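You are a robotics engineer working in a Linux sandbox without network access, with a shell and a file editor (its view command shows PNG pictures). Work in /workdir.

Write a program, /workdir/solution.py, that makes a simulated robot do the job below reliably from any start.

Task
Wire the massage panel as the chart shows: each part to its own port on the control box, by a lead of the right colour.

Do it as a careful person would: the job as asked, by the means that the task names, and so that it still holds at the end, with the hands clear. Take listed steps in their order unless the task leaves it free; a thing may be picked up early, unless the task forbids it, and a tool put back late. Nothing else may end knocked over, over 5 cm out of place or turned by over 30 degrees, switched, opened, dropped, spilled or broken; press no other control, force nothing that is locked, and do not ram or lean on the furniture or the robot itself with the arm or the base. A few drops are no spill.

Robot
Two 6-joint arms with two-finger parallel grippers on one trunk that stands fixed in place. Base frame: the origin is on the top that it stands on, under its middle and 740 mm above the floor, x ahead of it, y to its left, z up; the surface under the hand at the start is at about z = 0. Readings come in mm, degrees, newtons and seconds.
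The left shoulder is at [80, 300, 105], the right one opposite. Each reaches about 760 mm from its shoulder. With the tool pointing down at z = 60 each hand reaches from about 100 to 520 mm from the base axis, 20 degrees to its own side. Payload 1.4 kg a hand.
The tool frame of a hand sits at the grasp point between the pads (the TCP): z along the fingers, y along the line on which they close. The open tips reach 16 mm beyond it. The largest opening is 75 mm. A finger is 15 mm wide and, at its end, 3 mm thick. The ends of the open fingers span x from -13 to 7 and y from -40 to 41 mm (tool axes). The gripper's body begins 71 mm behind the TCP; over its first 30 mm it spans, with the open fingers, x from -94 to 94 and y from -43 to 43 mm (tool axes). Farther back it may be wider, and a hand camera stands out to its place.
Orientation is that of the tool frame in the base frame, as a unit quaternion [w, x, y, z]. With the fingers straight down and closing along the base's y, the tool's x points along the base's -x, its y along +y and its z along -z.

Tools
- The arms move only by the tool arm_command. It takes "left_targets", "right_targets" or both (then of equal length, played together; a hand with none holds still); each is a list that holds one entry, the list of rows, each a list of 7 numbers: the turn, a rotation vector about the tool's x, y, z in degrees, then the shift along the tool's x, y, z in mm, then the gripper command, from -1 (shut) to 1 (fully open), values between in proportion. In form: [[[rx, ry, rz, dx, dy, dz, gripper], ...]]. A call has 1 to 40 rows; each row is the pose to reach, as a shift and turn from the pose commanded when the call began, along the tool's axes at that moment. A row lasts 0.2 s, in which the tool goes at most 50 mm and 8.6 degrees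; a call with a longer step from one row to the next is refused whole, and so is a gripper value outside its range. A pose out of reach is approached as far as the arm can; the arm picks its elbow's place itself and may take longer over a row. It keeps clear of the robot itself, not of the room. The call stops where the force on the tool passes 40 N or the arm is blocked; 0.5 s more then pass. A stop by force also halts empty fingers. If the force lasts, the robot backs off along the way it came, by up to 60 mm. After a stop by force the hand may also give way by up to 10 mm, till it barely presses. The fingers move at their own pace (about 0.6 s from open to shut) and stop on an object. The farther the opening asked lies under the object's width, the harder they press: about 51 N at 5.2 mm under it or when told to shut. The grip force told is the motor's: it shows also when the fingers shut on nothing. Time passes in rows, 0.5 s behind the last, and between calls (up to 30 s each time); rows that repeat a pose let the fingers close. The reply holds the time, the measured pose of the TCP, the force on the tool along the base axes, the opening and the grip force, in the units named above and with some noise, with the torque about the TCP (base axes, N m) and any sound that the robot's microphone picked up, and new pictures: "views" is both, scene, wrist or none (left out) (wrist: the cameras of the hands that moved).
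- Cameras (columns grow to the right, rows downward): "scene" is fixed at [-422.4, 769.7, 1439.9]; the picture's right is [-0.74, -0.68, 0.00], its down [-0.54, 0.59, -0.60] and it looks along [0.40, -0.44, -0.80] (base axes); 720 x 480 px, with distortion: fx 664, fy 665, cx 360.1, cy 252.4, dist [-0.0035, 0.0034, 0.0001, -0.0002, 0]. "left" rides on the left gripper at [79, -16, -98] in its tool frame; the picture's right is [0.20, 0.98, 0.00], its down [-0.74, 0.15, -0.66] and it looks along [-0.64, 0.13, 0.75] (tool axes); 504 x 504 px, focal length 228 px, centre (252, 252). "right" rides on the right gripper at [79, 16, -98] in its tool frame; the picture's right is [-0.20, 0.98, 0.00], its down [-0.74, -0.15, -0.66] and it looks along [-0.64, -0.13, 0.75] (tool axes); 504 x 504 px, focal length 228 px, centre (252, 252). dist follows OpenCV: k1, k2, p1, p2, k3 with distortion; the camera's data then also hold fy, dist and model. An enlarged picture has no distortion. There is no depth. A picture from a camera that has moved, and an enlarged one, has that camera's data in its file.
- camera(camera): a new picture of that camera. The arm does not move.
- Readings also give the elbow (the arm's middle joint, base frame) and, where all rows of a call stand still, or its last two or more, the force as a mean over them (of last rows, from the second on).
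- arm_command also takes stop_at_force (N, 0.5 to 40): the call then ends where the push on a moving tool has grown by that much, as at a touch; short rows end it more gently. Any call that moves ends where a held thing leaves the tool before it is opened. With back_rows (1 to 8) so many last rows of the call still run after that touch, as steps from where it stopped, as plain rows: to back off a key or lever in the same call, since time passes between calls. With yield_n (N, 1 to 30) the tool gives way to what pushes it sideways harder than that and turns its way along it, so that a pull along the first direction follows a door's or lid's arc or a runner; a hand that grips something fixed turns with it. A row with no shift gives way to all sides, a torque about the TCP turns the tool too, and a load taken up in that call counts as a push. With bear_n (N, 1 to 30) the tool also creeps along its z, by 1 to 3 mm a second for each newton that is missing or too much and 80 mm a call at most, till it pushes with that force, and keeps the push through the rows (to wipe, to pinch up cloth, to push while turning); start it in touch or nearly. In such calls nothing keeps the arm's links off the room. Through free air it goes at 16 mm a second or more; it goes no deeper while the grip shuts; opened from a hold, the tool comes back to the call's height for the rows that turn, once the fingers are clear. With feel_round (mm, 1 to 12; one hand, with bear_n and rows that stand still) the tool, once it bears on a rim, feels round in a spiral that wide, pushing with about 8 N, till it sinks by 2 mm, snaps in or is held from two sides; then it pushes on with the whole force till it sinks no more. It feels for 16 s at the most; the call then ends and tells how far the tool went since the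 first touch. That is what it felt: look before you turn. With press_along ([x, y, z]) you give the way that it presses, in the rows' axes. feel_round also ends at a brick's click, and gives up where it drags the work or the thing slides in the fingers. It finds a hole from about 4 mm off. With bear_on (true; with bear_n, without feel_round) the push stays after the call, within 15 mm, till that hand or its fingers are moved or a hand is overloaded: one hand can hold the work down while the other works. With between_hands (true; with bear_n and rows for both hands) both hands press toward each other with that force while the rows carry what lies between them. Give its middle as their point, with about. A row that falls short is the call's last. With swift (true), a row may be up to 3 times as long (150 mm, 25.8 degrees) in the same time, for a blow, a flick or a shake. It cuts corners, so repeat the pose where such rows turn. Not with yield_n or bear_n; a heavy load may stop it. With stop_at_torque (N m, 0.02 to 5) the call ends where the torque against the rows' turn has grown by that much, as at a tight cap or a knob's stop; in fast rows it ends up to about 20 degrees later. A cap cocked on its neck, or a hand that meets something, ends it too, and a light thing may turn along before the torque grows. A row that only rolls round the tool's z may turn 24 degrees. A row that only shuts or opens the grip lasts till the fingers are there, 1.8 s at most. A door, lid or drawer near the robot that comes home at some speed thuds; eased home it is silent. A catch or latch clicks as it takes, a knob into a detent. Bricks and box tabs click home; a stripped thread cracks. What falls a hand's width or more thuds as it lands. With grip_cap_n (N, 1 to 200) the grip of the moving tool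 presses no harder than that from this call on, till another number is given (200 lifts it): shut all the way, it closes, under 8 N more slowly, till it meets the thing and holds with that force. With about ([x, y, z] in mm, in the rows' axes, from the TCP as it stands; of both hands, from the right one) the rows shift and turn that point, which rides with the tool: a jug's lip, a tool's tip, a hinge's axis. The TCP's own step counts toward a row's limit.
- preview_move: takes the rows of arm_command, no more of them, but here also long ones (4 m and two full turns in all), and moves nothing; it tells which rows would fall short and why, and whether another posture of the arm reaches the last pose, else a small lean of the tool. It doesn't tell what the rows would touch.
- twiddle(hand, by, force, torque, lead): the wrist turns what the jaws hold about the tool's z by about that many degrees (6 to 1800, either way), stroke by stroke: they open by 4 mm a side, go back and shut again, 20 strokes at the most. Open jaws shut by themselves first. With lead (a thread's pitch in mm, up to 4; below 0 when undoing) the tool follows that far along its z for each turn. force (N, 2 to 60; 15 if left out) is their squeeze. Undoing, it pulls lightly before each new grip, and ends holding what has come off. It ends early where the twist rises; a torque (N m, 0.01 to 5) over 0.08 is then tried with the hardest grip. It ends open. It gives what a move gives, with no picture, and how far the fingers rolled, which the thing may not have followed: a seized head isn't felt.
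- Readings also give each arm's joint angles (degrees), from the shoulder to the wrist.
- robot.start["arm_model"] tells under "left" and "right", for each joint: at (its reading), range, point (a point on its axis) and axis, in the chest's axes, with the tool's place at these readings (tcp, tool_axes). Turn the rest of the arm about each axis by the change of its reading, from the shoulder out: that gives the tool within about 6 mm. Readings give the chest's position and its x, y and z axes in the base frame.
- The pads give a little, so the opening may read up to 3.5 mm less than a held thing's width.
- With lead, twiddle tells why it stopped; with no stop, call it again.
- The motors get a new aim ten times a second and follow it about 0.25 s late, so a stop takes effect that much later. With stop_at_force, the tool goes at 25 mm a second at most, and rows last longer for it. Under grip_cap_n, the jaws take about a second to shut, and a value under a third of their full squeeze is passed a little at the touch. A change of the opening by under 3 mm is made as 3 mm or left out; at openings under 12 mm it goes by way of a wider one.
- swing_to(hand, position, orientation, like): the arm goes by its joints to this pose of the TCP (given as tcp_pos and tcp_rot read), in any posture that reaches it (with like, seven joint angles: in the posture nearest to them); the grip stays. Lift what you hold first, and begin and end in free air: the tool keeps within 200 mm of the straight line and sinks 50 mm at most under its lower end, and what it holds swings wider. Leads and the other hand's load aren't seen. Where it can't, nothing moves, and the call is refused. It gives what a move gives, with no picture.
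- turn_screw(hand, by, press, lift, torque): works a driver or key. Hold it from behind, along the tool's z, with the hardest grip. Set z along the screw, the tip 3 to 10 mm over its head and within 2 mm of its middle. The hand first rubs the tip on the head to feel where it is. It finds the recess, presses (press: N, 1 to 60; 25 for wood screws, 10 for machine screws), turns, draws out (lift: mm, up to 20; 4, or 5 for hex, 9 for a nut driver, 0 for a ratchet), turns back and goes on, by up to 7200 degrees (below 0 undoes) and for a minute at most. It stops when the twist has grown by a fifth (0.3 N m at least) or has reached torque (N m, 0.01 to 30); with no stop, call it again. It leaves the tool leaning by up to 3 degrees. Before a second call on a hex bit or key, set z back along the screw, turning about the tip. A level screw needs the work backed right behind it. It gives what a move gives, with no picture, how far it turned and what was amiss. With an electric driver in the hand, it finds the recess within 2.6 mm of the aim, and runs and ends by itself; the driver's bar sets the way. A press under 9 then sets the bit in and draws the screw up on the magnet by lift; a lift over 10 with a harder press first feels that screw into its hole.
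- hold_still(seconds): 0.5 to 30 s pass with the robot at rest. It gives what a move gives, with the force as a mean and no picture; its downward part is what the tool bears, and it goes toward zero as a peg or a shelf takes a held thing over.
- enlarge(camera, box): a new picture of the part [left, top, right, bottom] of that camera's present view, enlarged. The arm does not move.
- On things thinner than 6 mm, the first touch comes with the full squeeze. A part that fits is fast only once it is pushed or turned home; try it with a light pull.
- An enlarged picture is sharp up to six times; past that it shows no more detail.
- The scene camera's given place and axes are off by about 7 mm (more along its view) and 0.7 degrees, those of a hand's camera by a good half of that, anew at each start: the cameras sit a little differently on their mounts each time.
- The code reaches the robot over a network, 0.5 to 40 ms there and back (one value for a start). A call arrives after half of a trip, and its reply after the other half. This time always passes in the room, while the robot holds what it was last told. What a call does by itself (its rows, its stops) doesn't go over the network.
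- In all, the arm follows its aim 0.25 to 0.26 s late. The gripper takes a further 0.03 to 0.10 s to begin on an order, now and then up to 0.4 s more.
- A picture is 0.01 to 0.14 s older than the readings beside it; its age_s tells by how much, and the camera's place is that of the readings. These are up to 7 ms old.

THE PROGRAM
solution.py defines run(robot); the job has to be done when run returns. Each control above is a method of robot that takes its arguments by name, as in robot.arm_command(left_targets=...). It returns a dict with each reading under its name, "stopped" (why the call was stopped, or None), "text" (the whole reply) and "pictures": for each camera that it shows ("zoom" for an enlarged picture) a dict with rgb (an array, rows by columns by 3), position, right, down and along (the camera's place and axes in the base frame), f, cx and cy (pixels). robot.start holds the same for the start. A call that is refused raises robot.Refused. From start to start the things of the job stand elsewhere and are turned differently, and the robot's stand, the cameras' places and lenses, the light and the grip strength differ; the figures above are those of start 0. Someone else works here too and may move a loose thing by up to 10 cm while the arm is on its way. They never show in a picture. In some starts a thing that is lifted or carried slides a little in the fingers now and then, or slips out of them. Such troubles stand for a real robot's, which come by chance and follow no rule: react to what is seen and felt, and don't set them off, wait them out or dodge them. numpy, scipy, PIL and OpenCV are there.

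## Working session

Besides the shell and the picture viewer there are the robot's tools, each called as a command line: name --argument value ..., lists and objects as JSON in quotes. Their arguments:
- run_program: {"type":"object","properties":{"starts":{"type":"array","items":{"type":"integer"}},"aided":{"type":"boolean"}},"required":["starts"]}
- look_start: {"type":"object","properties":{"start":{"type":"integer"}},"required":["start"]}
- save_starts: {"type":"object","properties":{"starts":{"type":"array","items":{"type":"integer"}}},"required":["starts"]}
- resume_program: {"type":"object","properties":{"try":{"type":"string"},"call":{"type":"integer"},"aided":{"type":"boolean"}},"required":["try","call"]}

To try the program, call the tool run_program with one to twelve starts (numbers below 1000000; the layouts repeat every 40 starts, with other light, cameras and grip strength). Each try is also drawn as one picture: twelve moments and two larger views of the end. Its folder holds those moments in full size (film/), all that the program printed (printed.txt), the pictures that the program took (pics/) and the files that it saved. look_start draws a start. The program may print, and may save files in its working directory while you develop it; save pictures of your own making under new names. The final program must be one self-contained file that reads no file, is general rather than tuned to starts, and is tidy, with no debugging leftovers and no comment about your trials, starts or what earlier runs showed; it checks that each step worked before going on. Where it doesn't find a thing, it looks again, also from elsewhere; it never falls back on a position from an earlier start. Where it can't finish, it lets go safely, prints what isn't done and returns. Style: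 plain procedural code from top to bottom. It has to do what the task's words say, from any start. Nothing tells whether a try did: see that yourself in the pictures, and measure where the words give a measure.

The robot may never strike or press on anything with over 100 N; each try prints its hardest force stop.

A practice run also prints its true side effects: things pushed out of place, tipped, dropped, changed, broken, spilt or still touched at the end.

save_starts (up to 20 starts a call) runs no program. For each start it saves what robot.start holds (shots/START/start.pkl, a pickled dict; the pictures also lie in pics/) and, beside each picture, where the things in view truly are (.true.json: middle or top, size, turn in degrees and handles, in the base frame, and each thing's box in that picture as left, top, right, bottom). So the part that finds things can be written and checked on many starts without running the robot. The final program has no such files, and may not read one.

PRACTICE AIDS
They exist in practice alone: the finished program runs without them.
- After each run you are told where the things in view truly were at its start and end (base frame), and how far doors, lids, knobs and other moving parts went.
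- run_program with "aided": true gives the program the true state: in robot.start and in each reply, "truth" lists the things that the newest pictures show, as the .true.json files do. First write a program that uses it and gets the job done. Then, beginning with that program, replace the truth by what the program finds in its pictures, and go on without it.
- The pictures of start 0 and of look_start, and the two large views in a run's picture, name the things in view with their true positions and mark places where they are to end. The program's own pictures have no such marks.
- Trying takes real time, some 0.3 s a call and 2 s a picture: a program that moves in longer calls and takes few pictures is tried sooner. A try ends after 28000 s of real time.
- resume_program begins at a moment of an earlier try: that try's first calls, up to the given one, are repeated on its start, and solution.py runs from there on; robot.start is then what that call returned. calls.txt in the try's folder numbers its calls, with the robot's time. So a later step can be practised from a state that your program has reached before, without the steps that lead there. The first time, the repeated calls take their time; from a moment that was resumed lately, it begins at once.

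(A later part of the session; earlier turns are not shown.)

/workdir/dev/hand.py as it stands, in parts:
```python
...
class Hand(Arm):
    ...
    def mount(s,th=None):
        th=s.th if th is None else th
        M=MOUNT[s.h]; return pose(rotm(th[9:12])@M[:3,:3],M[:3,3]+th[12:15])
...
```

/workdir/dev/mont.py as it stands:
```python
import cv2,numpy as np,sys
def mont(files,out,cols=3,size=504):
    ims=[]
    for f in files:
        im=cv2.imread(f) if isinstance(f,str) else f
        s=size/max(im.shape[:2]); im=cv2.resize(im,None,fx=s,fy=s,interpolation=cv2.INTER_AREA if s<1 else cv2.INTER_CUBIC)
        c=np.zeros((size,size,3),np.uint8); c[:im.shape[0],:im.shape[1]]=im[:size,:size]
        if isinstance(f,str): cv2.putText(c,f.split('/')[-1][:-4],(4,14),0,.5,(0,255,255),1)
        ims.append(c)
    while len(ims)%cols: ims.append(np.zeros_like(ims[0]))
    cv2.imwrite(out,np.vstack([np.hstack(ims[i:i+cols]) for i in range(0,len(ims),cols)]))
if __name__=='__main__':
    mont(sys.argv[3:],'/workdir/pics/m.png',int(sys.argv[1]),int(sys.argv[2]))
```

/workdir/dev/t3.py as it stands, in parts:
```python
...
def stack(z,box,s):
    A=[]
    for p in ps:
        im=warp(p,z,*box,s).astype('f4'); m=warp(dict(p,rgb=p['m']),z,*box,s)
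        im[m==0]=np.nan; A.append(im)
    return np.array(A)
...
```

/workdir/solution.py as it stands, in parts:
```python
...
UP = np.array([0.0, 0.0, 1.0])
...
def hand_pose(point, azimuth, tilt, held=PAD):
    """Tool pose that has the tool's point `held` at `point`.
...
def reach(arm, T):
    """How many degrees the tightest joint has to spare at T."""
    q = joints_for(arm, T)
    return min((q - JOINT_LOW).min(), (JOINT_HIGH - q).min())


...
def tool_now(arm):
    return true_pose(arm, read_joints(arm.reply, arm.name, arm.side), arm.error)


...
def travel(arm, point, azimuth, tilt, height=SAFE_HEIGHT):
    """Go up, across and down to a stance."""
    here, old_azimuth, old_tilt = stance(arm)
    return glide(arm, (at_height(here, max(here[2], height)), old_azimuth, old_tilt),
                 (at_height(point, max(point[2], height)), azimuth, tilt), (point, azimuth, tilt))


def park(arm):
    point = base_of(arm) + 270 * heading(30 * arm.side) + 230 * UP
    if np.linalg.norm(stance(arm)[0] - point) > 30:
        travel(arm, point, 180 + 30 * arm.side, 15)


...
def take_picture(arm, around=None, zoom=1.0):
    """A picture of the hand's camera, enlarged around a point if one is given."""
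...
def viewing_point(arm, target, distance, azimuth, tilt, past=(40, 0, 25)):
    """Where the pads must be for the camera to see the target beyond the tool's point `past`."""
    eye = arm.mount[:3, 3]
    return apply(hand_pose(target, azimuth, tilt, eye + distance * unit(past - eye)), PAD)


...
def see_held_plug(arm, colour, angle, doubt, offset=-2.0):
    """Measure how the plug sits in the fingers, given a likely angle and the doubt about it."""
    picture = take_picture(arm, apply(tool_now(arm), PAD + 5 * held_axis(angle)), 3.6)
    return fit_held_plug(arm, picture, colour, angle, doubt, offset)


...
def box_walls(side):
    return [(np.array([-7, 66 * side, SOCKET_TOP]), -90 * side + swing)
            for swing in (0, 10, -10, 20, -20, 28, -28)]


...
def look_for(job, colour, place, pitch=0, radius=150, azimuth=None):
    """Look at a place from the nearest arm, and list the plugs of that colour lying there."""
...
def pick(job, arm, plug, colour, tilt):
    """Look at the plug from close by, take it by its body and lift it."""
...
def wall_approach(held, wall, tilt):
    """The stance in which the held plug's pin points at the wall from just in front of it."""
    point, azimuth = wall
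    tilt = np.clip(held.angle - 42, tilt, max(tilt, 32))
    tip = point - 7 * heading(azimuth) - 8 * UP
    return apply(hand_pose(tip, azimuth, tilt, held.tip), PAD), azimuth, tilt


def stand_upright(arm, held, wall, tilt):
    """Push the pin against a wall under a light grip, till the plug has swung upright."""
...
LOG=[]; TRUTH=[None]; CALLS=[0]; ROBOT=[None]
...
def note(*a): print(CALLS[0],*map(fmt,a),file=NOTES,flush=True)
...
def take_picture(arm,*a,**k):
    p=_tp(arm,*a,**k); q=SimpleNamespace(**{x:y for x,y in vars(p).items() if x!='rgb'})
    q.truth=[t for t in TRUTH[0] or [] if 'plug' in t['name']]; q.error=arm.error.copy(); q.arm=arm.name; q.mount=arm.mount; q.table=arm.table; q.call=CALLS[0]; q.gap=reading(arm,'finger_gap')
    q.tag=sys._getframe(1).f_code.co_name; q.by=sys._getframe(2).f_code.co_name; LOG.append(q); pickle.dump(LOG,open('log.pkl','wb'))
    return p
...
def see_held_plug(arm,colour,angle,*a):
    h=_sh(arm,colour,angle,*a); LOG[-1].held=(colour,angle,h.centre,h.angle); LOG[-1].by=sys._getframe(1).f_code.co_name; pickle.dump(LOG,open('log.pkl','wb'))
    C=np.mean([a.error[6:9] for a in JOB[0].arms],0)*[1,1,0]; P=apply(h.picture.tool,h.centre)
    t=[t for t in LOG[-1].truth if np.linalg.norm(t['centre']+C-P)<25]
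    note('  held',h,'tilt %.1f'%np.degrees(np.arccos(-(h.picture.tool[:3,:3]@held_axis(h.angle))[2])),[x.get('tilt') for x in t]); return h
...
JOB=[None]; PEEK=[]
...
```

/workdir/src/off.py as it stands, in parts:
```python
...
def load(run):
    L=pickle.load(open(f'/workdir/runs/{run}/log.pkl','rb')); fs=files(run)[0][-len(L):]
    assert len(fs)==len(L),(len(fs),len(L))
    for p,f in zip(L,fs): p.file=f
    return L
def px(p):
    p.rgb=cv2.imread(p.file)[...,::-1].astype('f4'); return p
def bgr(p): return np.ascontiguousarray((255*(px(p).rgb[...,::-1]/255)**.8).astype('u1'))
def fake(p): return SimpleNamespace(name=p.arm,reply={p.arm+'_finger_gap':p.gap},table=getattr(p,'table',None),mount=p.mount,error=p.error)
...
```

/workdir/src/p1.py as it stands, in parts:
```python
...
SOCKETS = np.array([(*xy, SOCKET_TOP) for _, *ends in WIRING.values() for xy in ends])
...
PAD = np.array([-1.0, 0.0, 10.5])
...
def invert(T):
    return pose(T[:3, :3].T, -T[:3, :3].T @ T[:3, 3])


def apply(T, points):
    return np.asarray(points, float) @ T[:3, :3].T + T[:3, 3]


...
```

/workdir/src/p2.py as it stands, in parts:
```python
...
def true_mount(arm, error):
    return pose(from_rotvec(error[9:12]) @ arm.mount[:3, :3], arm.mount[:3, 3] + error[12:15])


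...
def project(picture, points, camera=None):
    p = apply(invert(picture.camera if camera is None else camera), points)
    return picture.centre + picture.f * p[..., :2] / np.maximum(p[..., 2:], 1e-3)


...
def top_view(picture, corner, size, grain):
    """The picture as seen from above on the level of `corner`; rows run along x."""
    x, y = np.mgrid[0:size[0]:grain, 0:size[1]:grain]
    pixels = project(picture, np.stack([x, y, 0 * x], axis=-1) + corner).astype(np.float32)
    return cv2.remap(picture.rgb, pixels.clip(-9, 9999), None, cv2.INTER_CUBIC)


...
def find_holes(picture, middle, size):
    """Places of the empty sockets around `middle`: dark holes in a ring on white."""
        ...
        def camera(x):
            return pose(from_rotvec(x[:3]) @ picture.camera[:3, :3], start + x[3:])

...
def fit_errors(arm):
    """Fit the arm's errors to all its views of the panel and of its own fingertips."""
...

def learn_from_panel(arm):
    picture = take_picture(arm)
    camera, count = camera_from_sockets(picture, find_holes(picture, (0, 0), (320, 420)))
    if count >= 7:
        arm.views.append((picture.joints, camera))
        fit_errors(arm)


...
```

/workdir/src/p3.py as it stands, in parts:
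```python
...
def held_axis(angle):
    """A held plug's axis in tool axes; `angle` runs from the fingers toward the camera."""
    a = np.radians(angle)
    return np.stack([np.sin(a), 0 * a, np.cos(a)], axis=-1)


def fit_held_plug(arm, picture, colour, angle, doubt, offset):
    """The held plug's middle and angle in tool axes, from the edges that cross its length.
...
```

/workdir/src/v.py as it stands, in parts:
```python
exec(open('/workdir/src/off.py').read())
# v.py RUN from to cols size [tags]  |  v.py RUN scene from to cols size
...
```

run_program --starts '[14]' --aided true

```text
start 14: the program ran to its end; ended at 172 s after 108 calls; force stops 0; side effects: lead heater a is still touched; picture: runs/020_start14/film.png
truly, at the start (base frame, mm): grey lead middle [356.0, 253.0, 3.0]; grey plug middle [212.0, 253.0, 6.0], turned -90.0 degrees; grey plug middle [500.0, 253.0, 6.0], turned -90.0 degrees; grey lead middle [356.0, -187.0, 3.0]; grey plug middle [212.0, -187.0, 6.0], turned -90.0 degrees; grey plug middle [500.0, -187.0, 6.0], turned -90.0 degrees; grey lead middle [378.0, 373.0, 3.0]; grey plug middle [235.0, 387.0, 6.0], turned -95.0 degrees; grey plug middle [521.0, 359.0, 6.0], turned -95.0 degrees; grey lead middle [322.0, -277.0, 3.0]; grey plug middle [180.0, -254.0, 6.0], turned -99.0 degrees; grey plug middle [464.0, -301.0, 6.0], turned -99.0 degrees; red lead middle [356.0, 291.0, 3.0]; red plug middle [212.0, 291.0, 6.0], turned -90.0 degrees; red plug middle [500.0, 291.0, 6.0], turned -90.0 degrees; blue lead middle [356.0, -225.0, 3.0]
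truly, at the end (base frame, mm): grey lead middle [356.0, 253.0, 3.0]; grey plug middle [212.0, 253.0, 6.0], turned -90.0 degrees; grey plug middle [500.0, 253.0, 6.0], turned -90.0 degrees; grey lead middle [356.0, -187.0, 3.0]; grey plug middle [212.0, -187.0, 6.0], turned -90.0 degrees; grey plug middle [500.0, -187.0, 6.0], turned -90.0 degrees; grey lead middle [378.0, 373.0, 3.0]; grey plug middle [235.0, 387.0, 6.0], turned -95.0 degrees; grey plug middle [521.0, 359.0, 6.0], turned -95.0 degrees; grey lead middle [322.0, -277.0, 3.0]; grey plug middle [180.0, -254.0, 6.0], turned -99.0 degrees; grey plug middle [464.0, -301.0, 6.0], turned -99.0 degrees; red lead middle [362.0, 113.0, 76.0]; red plug middle [359.0, 6.0, 57.0], turned -37.0 degrees; red plug middle [389.0, 225.0, 14.0], turned 0.0 degrees; blue lead middle [356.0, -225.0, 3.0]
```

```bash
cd /workdir; cat runs/020_start14/notes.txt; python3 src/v.py 020_start14 56 200 4 380
```

```text
43 ===== HEAT
43 ways [[right 1 -90 17 141] [left 1 -120 17 171] [left -1 90 17 204] [right -1 120 17 234]]
50 pick {centre=(-173.7 259.1 7.1) azimuth=177.6 pitch=-6.7 fit=0.93} -15
53   probe (-0.8 -0.3 1.4) [4.2 -1.30 14.7]
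55   gap 11.1 52.8
57   held {centre=(2.5 0.0 13.2) angle=78.7 offset=-2.0 ahead=4.0 fit=2.8} tilt 93.9 [90]
64   held {centre=(2.6 0.0 13.1) angle=81.1 offset=-2.0 ahead=4.0 fit=2.8} tilt 49.1 [44]
66   light 11.8 9.1
67   push 6 (-0.6 11.8 -0.1) [1.8 3.2 0.30]
68   push 10 (-2.9 10.3 -0.2) [2.5 4.4 1.8]
69   push 14 (-6.5 4.4 1.3) [1.7 3.6 4.1]
70   push 18 (-8.2 0.2 1.8) [0.20 4.8 3.5]
74   held {centre=(-2.1 0.0 12.4) angle=37.6 offset=-2.0 ahead=0.80 fit=2.8} tilt 20.3 [28]
79   held {centre=(-1.9 0.0 12.4) angle=42.8 offset=-2.0 ahead=0.80 fit=2.8} tilt 9.2 [11]
79   hole 1 (0.5 2.9 0.0)
83   at (1.1 3.2 0.7) (0.2 1.2 0.5) [-2.2 -2.4 7.0]
85   feel (-1.2 -0.7 -1.3) [-1.20 1.10 8.8] [t: 127.1 the left tool went since the first touch: [-0.7, -0.3, -1.2]]
90   held {centre=(-1.9 0.0 12.5) angle=43.6 offset=-2.0 ahead=0.80 fit=2.7} tilt 6.0 [7]
90   hole 1 (-3.7 -2.7 0.0)
94   at (5.8 10.6 -3.2) (5.0 6.6 -2.3) [-3.4 -3.8 18.4]
96   feel (4.2 7.7 -0.7) [-3.0 -0.20 9.9] [t: 149.7 the left tool went since the first touch: [-0.1, 0.4, 0.5]]
101   held {centre=(-1.9 0.0 12.5) angle=43.2 offset=-2.0 ahead=0.80 fit=2.8} tilt 6.3 [8]
101   hole 1 (-1.2 0.8 0.0)
105   at (4.6 9.8 -3.0) (2.7 6.2 -1.8) [-6.3 -6.5 21.6]
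107   feel (1.8 4.5 -0.7) [-1.40 0.80 9.7] [t: 172.4 the left tool went since the first touch: [-0.2, 0.4, -0.7]]
```

View /workdir/pics/m.png

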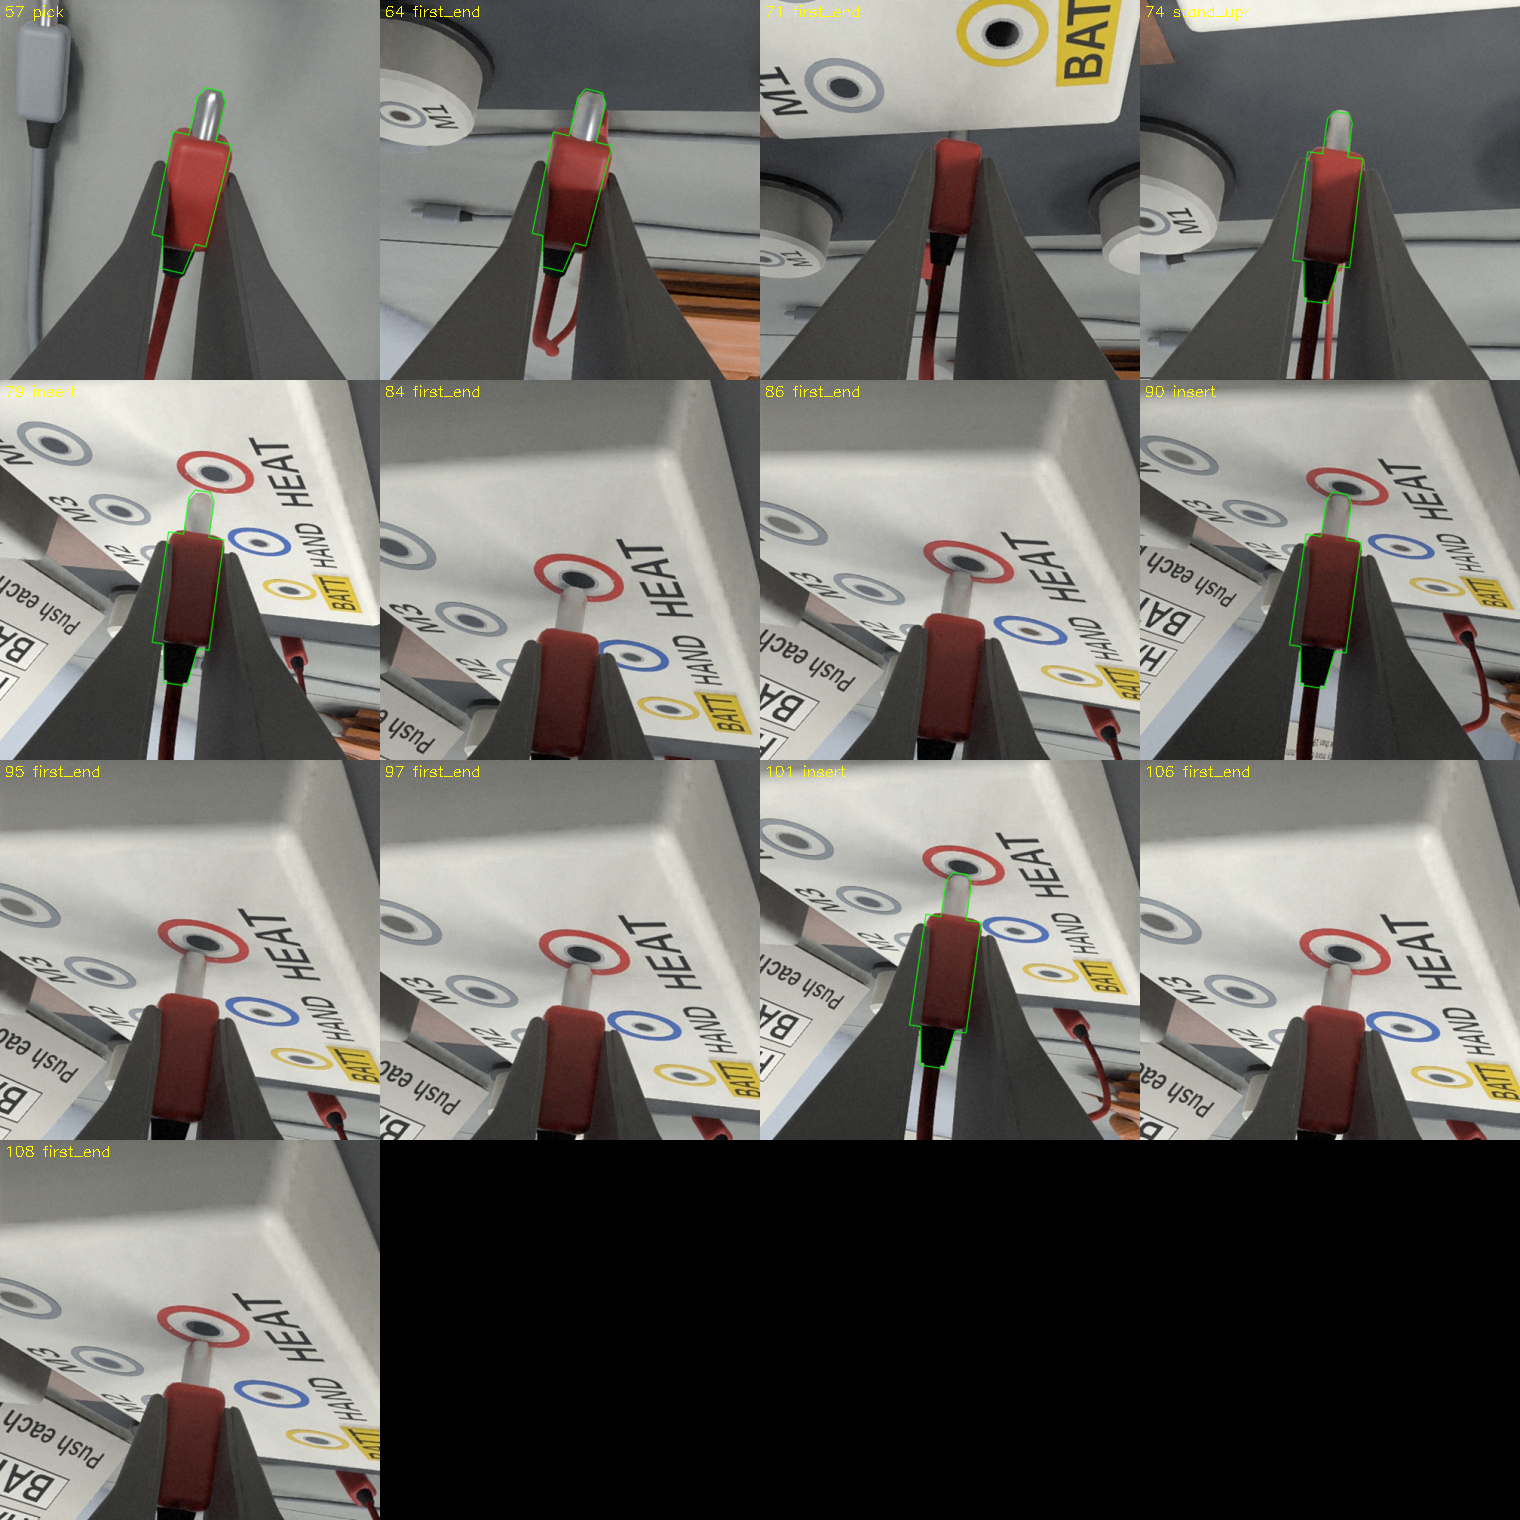

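```bash
cd /workdir; cat > src/t.py <<'E'
exec(open('/workdir/src/off.py').read())
ims=[]
for p in load('020_start14'):
    if p.call not in (71,74,79) and not (p.tag=='learn_from_panel' and p.call in(10,12,14,30,32)): continue
    px(p); 
    H=find_holes(p,(0,0),(160,200)); print(p.call,[ (h[:2]-SOCKETS[np.linalg.norm(SOCKETS-h,axis=1).argmin(),:2]).round(1) for h in H])
    v=top_view(p,np.array([-70,-100,36.]),(130,200),.25).clip(0,255).astype('u1')[...,::-1].copy()
    f=lambda x,y:(int((y+100)*4),int((x+70)*4))
    cv2.rectangle(v,f(-52,-66),f(36,66),(0,255,0),1)
    for s in SOCKETS: cv2.circle(v,f(*s[:2]),3,(0,255,255),-1)
    cv2.putText(v,str(p.call),(4,20),0,.7,(0,255,255),2)
    ims.append(v)
while len(ims)%2: ims.append(0*v)
cv2.imwrite('/workdir/pics/m.png',np.vstack([np.hstack(ims[i:i+2]) for i in range(0,min(len(ims),6),2)]))
E
python3 src/t.py
```

```text
71 [array([-3.2, -4.7])]
74 []
79 [array([0.5, 2.9]), array([0.6, 3.8]), array([0.7, 4.8]), array([0.8, 2.4]), array([1.1, 3.3])]
```

View /workdir/pics/m.png

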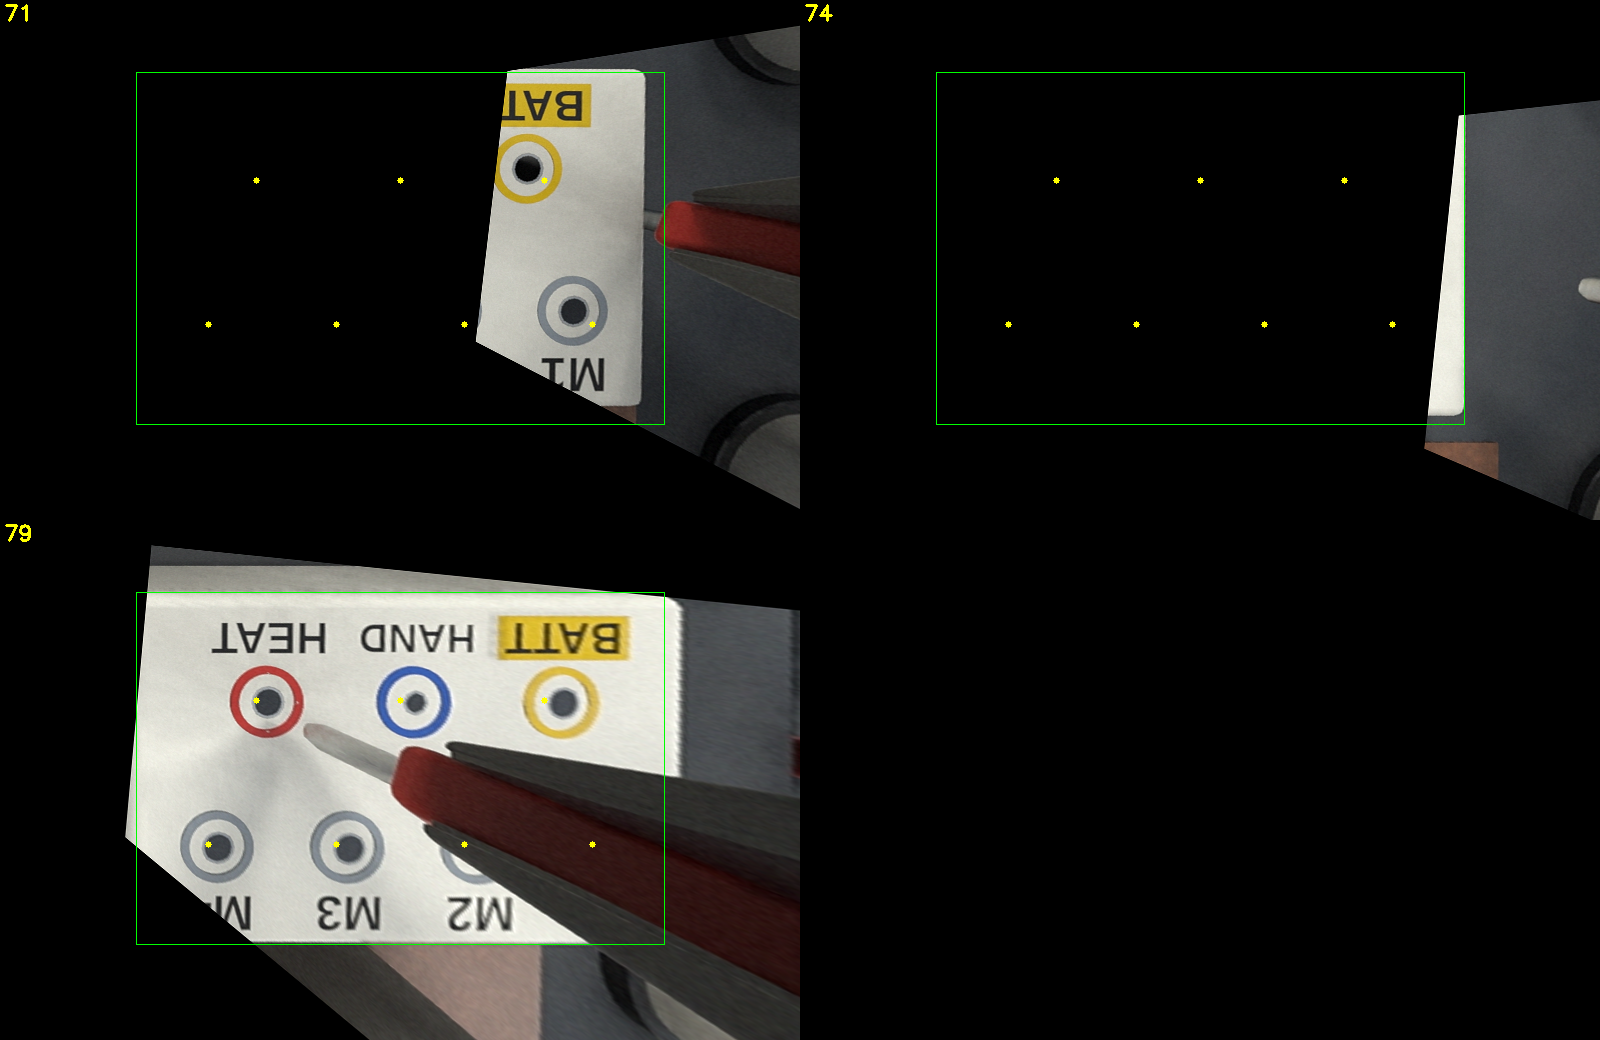

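```bash
cd /workdir; cat > src/t.py <<'E'
exec(open('/workdir/src/off.py').read())
ims=[]
for p in load('020_start14'):
    if p.call not in (57,64,74,79): continue
    im=bgr(p); a=75.5 if p.call<66 else 45
    h=fit_held_plug(fake(p),p,'red',a,.1,-2.0)
    print(p.call,h.centre,h.tip,'%.1f %.1f %.2f'%(h.angle,h.ahead,h.fit),true_mount(fake(p),p.error)[:3,3])
    ax=held_axis(h.angle); nr=held_axis(h.angle+90)
    s,y=np.mgrid[27:-28:-.07,-12:12:.07]
    P=h.centre+s[...,None]*ax+y[...,None]*np.array([0,1,0])
    q=project(p,apply(p.tool,P)).astype('f4'); r=cv2.remap(im,q,None,cv2.INTER_CUBIC)
    eye=true_mount(fake(p),p.error)[:3,3]; ea,en=(eye-h.centre)@ax,(eye-h.centre)@nr
    g=r[:,150:195].astype('f4').mean(1); d=np.linalg.norm(cv2.GaussianBlur(np.log(g[2:]+8)-np.log(g[:-2]+8),(1,9),2),axis=1)
    pk=[i for i in range(3,len(d)-3) if d[i]==d[max(0,i-8):i+8].max() and d[i]>.03]
    print('  edges',[(round(27-(i+1)*.07,1),round(float(d[i]),2)) for i in pk])
    pr=lambda s,t:s+t*(s-ea)/(en-t); k=np.hypot(1,ea/en)
    print('  model tip %.1f %.1f front %.1f %.1f base %.1f rear %.1f %.1f relief %.1f %.1f'%(pr(22,1.4),pr(22,-1.4),pr(10,4)+2*k,pr(10,-4)+2*k,pr(12,2.75),pr(-10,4)-2*k,pr(-12,3.6),pr(-20,2.5),pr(-20,1.75)))
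E
python3 src/t.py
```

```text
57 [ 2.37  0.   13.44] [23.67  0.   18.94] 75.5 4.0 2.67 [ 77.8  -16.54 -90.61]
  edges [(21.7, 0.13), (21.1, 0.14), (19.3, 0.05), (11.5, 0.4), (9.9, 0.07), (8.8, 0.05), (-8.8, 0.04), (-9.8, 0.05), (-11.0, 0.04), (-13.9, 0.72), (-14.9, 0.07), (-16.2, 0.06), (-17.0, 0.06), (-17.7, 0.06), (-20.9, 0.19), (-25.3, 0.04)]
  model tip 21.7 22.3 front 10.9 13.3 base 11.2 rear -14.1 -13.8 relief -21.4 -21.0
64 [ 2.18  0.   13.39] [23.48  0.   18.9 ] 75.5 3.8 2.53 [ 77.8  -16.54 -90.61]
  edges [(21.3, 0.37), (11.7, 0.42), (10.1, 0.03), (8.6, 0.04), (1.0, 0.1), (-2.3, 0.03), (-3.9, 0.04), (-5.3, 0.06), (-7.1, 0.08), (-8.1, 0.06), (-10.2, 0.08), (-11.7, 0.26), (-12.6, 0.15), (-13.7, 0.82), (-15.6, 0.11), (-17.3, 0.09), (-18.2, 0.05), (-20.7, 0.16), (-22.1, 0.05), (-25.9, 0.07)]
  model tip 21.7 22.3 front 10.9 13.4 base 11.2 rear -14.1 -13.8 relief -21.4 -21.0
74 [-1.99  0.   12.34] [13.57  0.   27.89] 45.0 0.6 2.56 [ 77.8  -16.54 -90.61]
  edges [(21.5, 0.32), (12.6, 0.28), (6.3, 0.04), (5.0, 0.05), (-4.9, 0.04), (-6.5, 0.03), (-9.4, 0.16), (-11.4, 0.44), (-12.8, 0.09), (-14.2, 0.14), (-15.8, 0.12), (-17.9, 0.08), (-19.3, 0.18), (-22.4, 0.07), (-23.2, 0.09), (-23.8, 0.07), (-24.8, 0.04), (-26.1, 0.06)]
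  model tip 22.4 21.6 front 12.9 11.2 base 12.6 rear -11.8 -11.9 relief -20.1 -20.0
79 [-1.85  0.   12.48] [13.71  0.   28.04] 45.0 0.8 2.85 [ 77.8  -16.54 -90.61]
  edges [(24.6, 0.19), (23.1, 0.31), (22.2, 0.31), (21.1, 0.16), (12.5, 0.33), (11.1, 0.05), (10.2, 0.05), (2.2, 0.03), (-4.8, 0.03), (-6.6, 0.03), (-7.2, 0.04), (-8.3, 0.04), (-9.5, 0.07), (-11.6, 0.63), (-13.0, 0.09), (-13.9, 0.05), (-14.5, 0.1), (-16.1, 0.1), (-18.2, 0.13), (-19.5, 0.29), (-20.3, 0.16), (-21.1, 0.04), (-21.8, 0.04), (-23.0, 0.1), (-23.9, 0.08), (-25.2, 0.07), (-25.8, 0.06), (-27.0, 0.09)]
  model tip 22.4 21.6 front 12.9 11.2 base 12.6 rear -11.8 -11.9 relief -20.1 -20.0
```

```bash
cd /workdir; cat > src/t.py <<'E'
exec(open('/workdir/src/off.py').read())
j=pickle.load(open('/workdir/runs/020_start14/job43.pkl','rb'))
for a in j.arms:
    F=a.fingertips
    M=true_mount(a,a.error); out=[]
    for k in (0,2):
        P=[]
        for tip,ray in F[k:k+2]:
            d=M[:3,:3]@np.r_[ray,1]; P.append(M[:3,3]+d*(16-M[2,3])/d[2])
        out.append((2*(F[k+1][0][1]-1.6),P[1][1]-P[0][1])); print(P)
    (g1,s1),(g2,s2)=out; sc=(g1-g2)/(s1-s2)
    print(a.name,np.array(out).ravel(),'scale %.3f offset %.2f'%(sc,(s1*sc-g1)/2),a.mount[:3,3],a.error)
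    for name,fs,vs in(('tips only',F,[]),('views only',[],a.views)):
        b=SimpleNamespace(**vars(a)); b.fingertips=fs; b.views=vs; fit_errors(b); print(name,b.error[9:])
E
python3 src/t.py
```

```text
[array([  6.9 , -26.14,  16.  ]), array([ 6.82, 26.11, 16.  ])]
[array([  7.09, -11.5 ,  16.  ]), array([ 6.95, 11.29, 16.  ])]
left [50.   52.25 20.   22.78] scale 1.018 offset 1.60 [ 78.38 -15.85 -97.92] [   0.09    0.14    0.37   -1.7     0.38   -1.53 -388.7   -33.12    3.22   -0.03    0.2    -0.05   -0.58   -0.69    7.31]
tips only [ 0.11  0.06 -0.05  1.1  -0.67  5.38]
views only [-0.02  0.21 -0.   -2.1  -0.82  4.13]
[array([  6.79, -25.88,  16.  ]), array([ 7.06, 26.36, 16.  ])]
[array([  6.76, -11.28,  16.  ]), array([ 7.1 , 11.57, 16.  ])]
right [50.   52.24 20.   22.85] scale 1.021 offset 1.66 [ 78.64  16.22 -96.22] [  -0.14    0.14    0.61   -2.03   -0.87    1.66 -388.61  -30.77    2.93   -0.05    0.27    0.03    1.47    1.49    0.26]
tips only [-0.12  0.03  0.27  3.24  1.78 -1.43]
views only [-0.08  0.27 -0.02  0.47  2.08 -1.4 ]
```

```bash
cd /workdir/src; cat > x2.py <<'E'

def show(job,held):
    L,R=job.arms
    P=np.array([-120,20,120.])
    travel(L,P,180,0)
    h=see_held_plug(L,'red',held.angle,8) if held else None
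    for tilt in (50,45,40,35,30):
        pt=viewing_point(R,P,215,-90,tilt,np.array([30,0,20.]))
        if reach(R,hand_pose(pt,-90,tilt))>2: break
    note('tilt',tilt,pt)
    travel(R,pt,-90,tilt)
    take_picture(R,P,3); LOG[-1].other=tool_now(L); LOG[-1].h=h and (h.centre,h.angle); pickle.dump(LOG,open('log.pkl','wb'))
    park(R)
def wire(job):
    JOB[0]=job
    for a in job.arms:
        a.fingertips=[(t-[2.7,0,0],r) for t,r in a.fingertips]; fit_errors(a); note(a.error)
    L,R=job.arms
    plug=look_for(job,'red',np.array([-170,290,6.]))[0]
    held=pick(job,L,plug,'red',-15)
    show(job,held)
    wall=box_walls(1)[4]
    point, azimuth, tilt = wall_approach(held, wall, 17)
    travel(L,point+40*UP,azimuth,tilt,290)
    held=stand_upright(L,held,wall,17)
    show(job,held)
E
./mk 0 020_start14 43; cat x2.py >> ../solution.py; time true
```

```text
real	0m0.000s
user	0m0.000s
sys	0m0.000s
```

resume_program --try "runs/020_start14" --call 43 --aided true

```text
start 14: the program ran to its end; ended at 135 s after 42 calls; force stops 0; side effects: lead heater a is still touched; picture: runs/021_start14/film.png
truly, at the start (base frame, mm): grey lead middle [356.0, 253.0, 3.0]; grey plug middle [212.0, 253.0, 6.0], turned -90.0 degrees; grey plug middle [500.0, 253.0, 6.0], turned -90.0 degrees; grey lead middle [356.0, -187.0, 3.0]; grey plug middle [212.0, -187.0, 6.0], turned -90.0 degrees; grey plug middle [500.0, -187.0, 6.0], turned -90.0 degrees; grey lead middle [378.0, 373.0, 3.0]; grey plug middle [235.0, 387.0, 6.0], turned -95.0 degrees; grey plug middle [521.0, 359.0, 6.0], turned -95.0 degrees; grey lead middle [322.0, -277.0, 3.0]; grey plug middle [180.0, -254.0, 6.0], turned -99.0 degrees; grey plug middle [464.0, -301.0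, 6.0], turned -99.0 degrees; red lead middle [356.0, 291.0, 3.0]; red plug middle [212.0, 291.0, 6.0], turned -90.0 degrees; red plug middle [500.0, 291.0, 6.0], turned -90.0 degrees; blue lead middle [356.0, -225.0, 3.0]
truly, at the end (base frame, mm): grey lead middle [356.0, 251.0, 3.0]; grey plug middle [212.0, 253.0, 6.0], turned -90.0 degrees; grey plug middle [500.0, 253.0, 6.0], turned -90.0 degrees; grey lead middle [356.0, -187.0, 3.0]; grey plug middle [212.0, -187.0, 6.0], turned -90.0 degrees; grey plug middle [500.0, -187.0, 6.0], turned -90.0 degrees; grey lead middle [378.0, 373.0, 3.0]; grey plug middle [235.0, 387.0, 6.0], turned -95.0 degrees; grey plug middle [521.0, 359.0, 6.0], turned -95.0 degrees; grey lead middle [322.0, -277.0, 3.0]; grey plug middle [180.0, -254.0, 6.0], turned -99.0 degrees; grey plug middle [464.0, -301.0, 6.0], turned -99.0 degrees; red lead middle [370.0, 79.0, 92.0]; red plug middle [260.0, 52.0, 118.0], turned -90.0 degrees; red plug middle [390.0, 158.0, 22.0], turned -85.0 degrees; blue lead middle [356.0, -225.0, 3.0]
```

```bash
cd /workdir; cat runs/021_start14/notes.txt; cat > src/t.py <<'E'
exec(open('/workdir/src/off.py').read())
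ims=[]
for p in load('021_start14'):
    if not hasattr(p,'other'): continue
    im=bgr(p); im=(255*(im/255.)**.7).astype('u1')
    z,x=np.mgrid[-40:45:.12,-50:35:.12]
    P=np.stack([x,0*x,z],-1); eye=apply(invert(p.other),p.camera[:3,3]); print(eye)
    P[...,1]=7*np.sign(eye[1])
    r=cv2.remap(im,project(p,apply(p.other,P)).astype('f4'),None,cv2.INTER_CUBIC)
    f=lambda x,z:(int((x+50)/.12),int((z+40)/.12))
    for k in range(-50,50,10):
        for m in range(-40,50,10): cv2.circle(r,f(k,m),2,(0,255,255) if k or m else (0,0,255),-1)
    cv2.circle(r,f(PAD[0],PAD[2]),5,(0,255,0),1)
    c,a=p.h; ax=held_axis(a); nr=held_axis(a+90)
    Q=[c+s*ax+t*nr for s,t in((12,6),(12,-6),(-12,-6),(-12,6))]
    cv2.polylines(r,[np.array([f(q[0],q[2]) for q in Q])],True,(0,255,0),1,cv2.LINE_AA)
    ims.append(r)
cv2.imwrite('/workdir/pics/m.png',np.hstack(ims))
E
python3 src/t.py
```

```text
43 (0.1 0.1 0.1 -1.4 0.4 -1.5 -388.4 -33.3 -0.8 -0.0 0.2 -0.1 -1.9 -1.0 5.2)
43 (-0.0 0.0 0.4 -1.7 -0.9 1.6 -387.6 -30.7 -1.0 -0.0 0.3 0.2 0.2 1.9 -1.9)
50 pick {centre=(-171.5 258.8 7.0) azimuth=177.6 pitch=-6.7 fit=0.92} -15
53   probe (-0.2 -0.1 -1.2) [1.5 0.30 6.8]
55   gap 11.1 53.2
57   held {centre=(2.1 0.0 13.2) angle=77.2 offset=-2.0 ahead=3.6 fit=2.8} tilt 92.4 [90]
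59   held {centre=(2.0 0.0 13.3) angle=76.4 offset=-2.0 ahead=3.6 fit=2.9} tilt 76.2 [76]
59 tilt 50 (-131.2 -50.7 175.8)
68   light 11.8 8.9
69   push 6 (-0.9 12.7 -0.4) [-0.50 5.2 0.30]
70   push 10 (-2.7 10.1 0.3) [0.30 5.5 0.50]
71   push 14 (-6.1 6.2 0.6) [0.20 6.4 1.9]
72   push 18 (-6.6 4.8 1.8) [-1.40 7.2 1.00]
73   push 22 (-8.1 2.9 1.9) [0.20 7.6 3.3]
77   held {centre=(-0.5 0.0 13.9) angle=43.2 offset=-2.0 ahead=2.8 fit=2.9} tilt 25.7 [32]
80   held {centre=(-0.5 0.0 13.9) angle=43.2 offset=-2.0 ahead=2.8 fit=2.8} tilt 43.2 [49]
80 tilt 50 (-131.2 -50.7 175.8)
[  34.03 -206.96  -51.44]
[  28.55 -205.55  -49.29]
```

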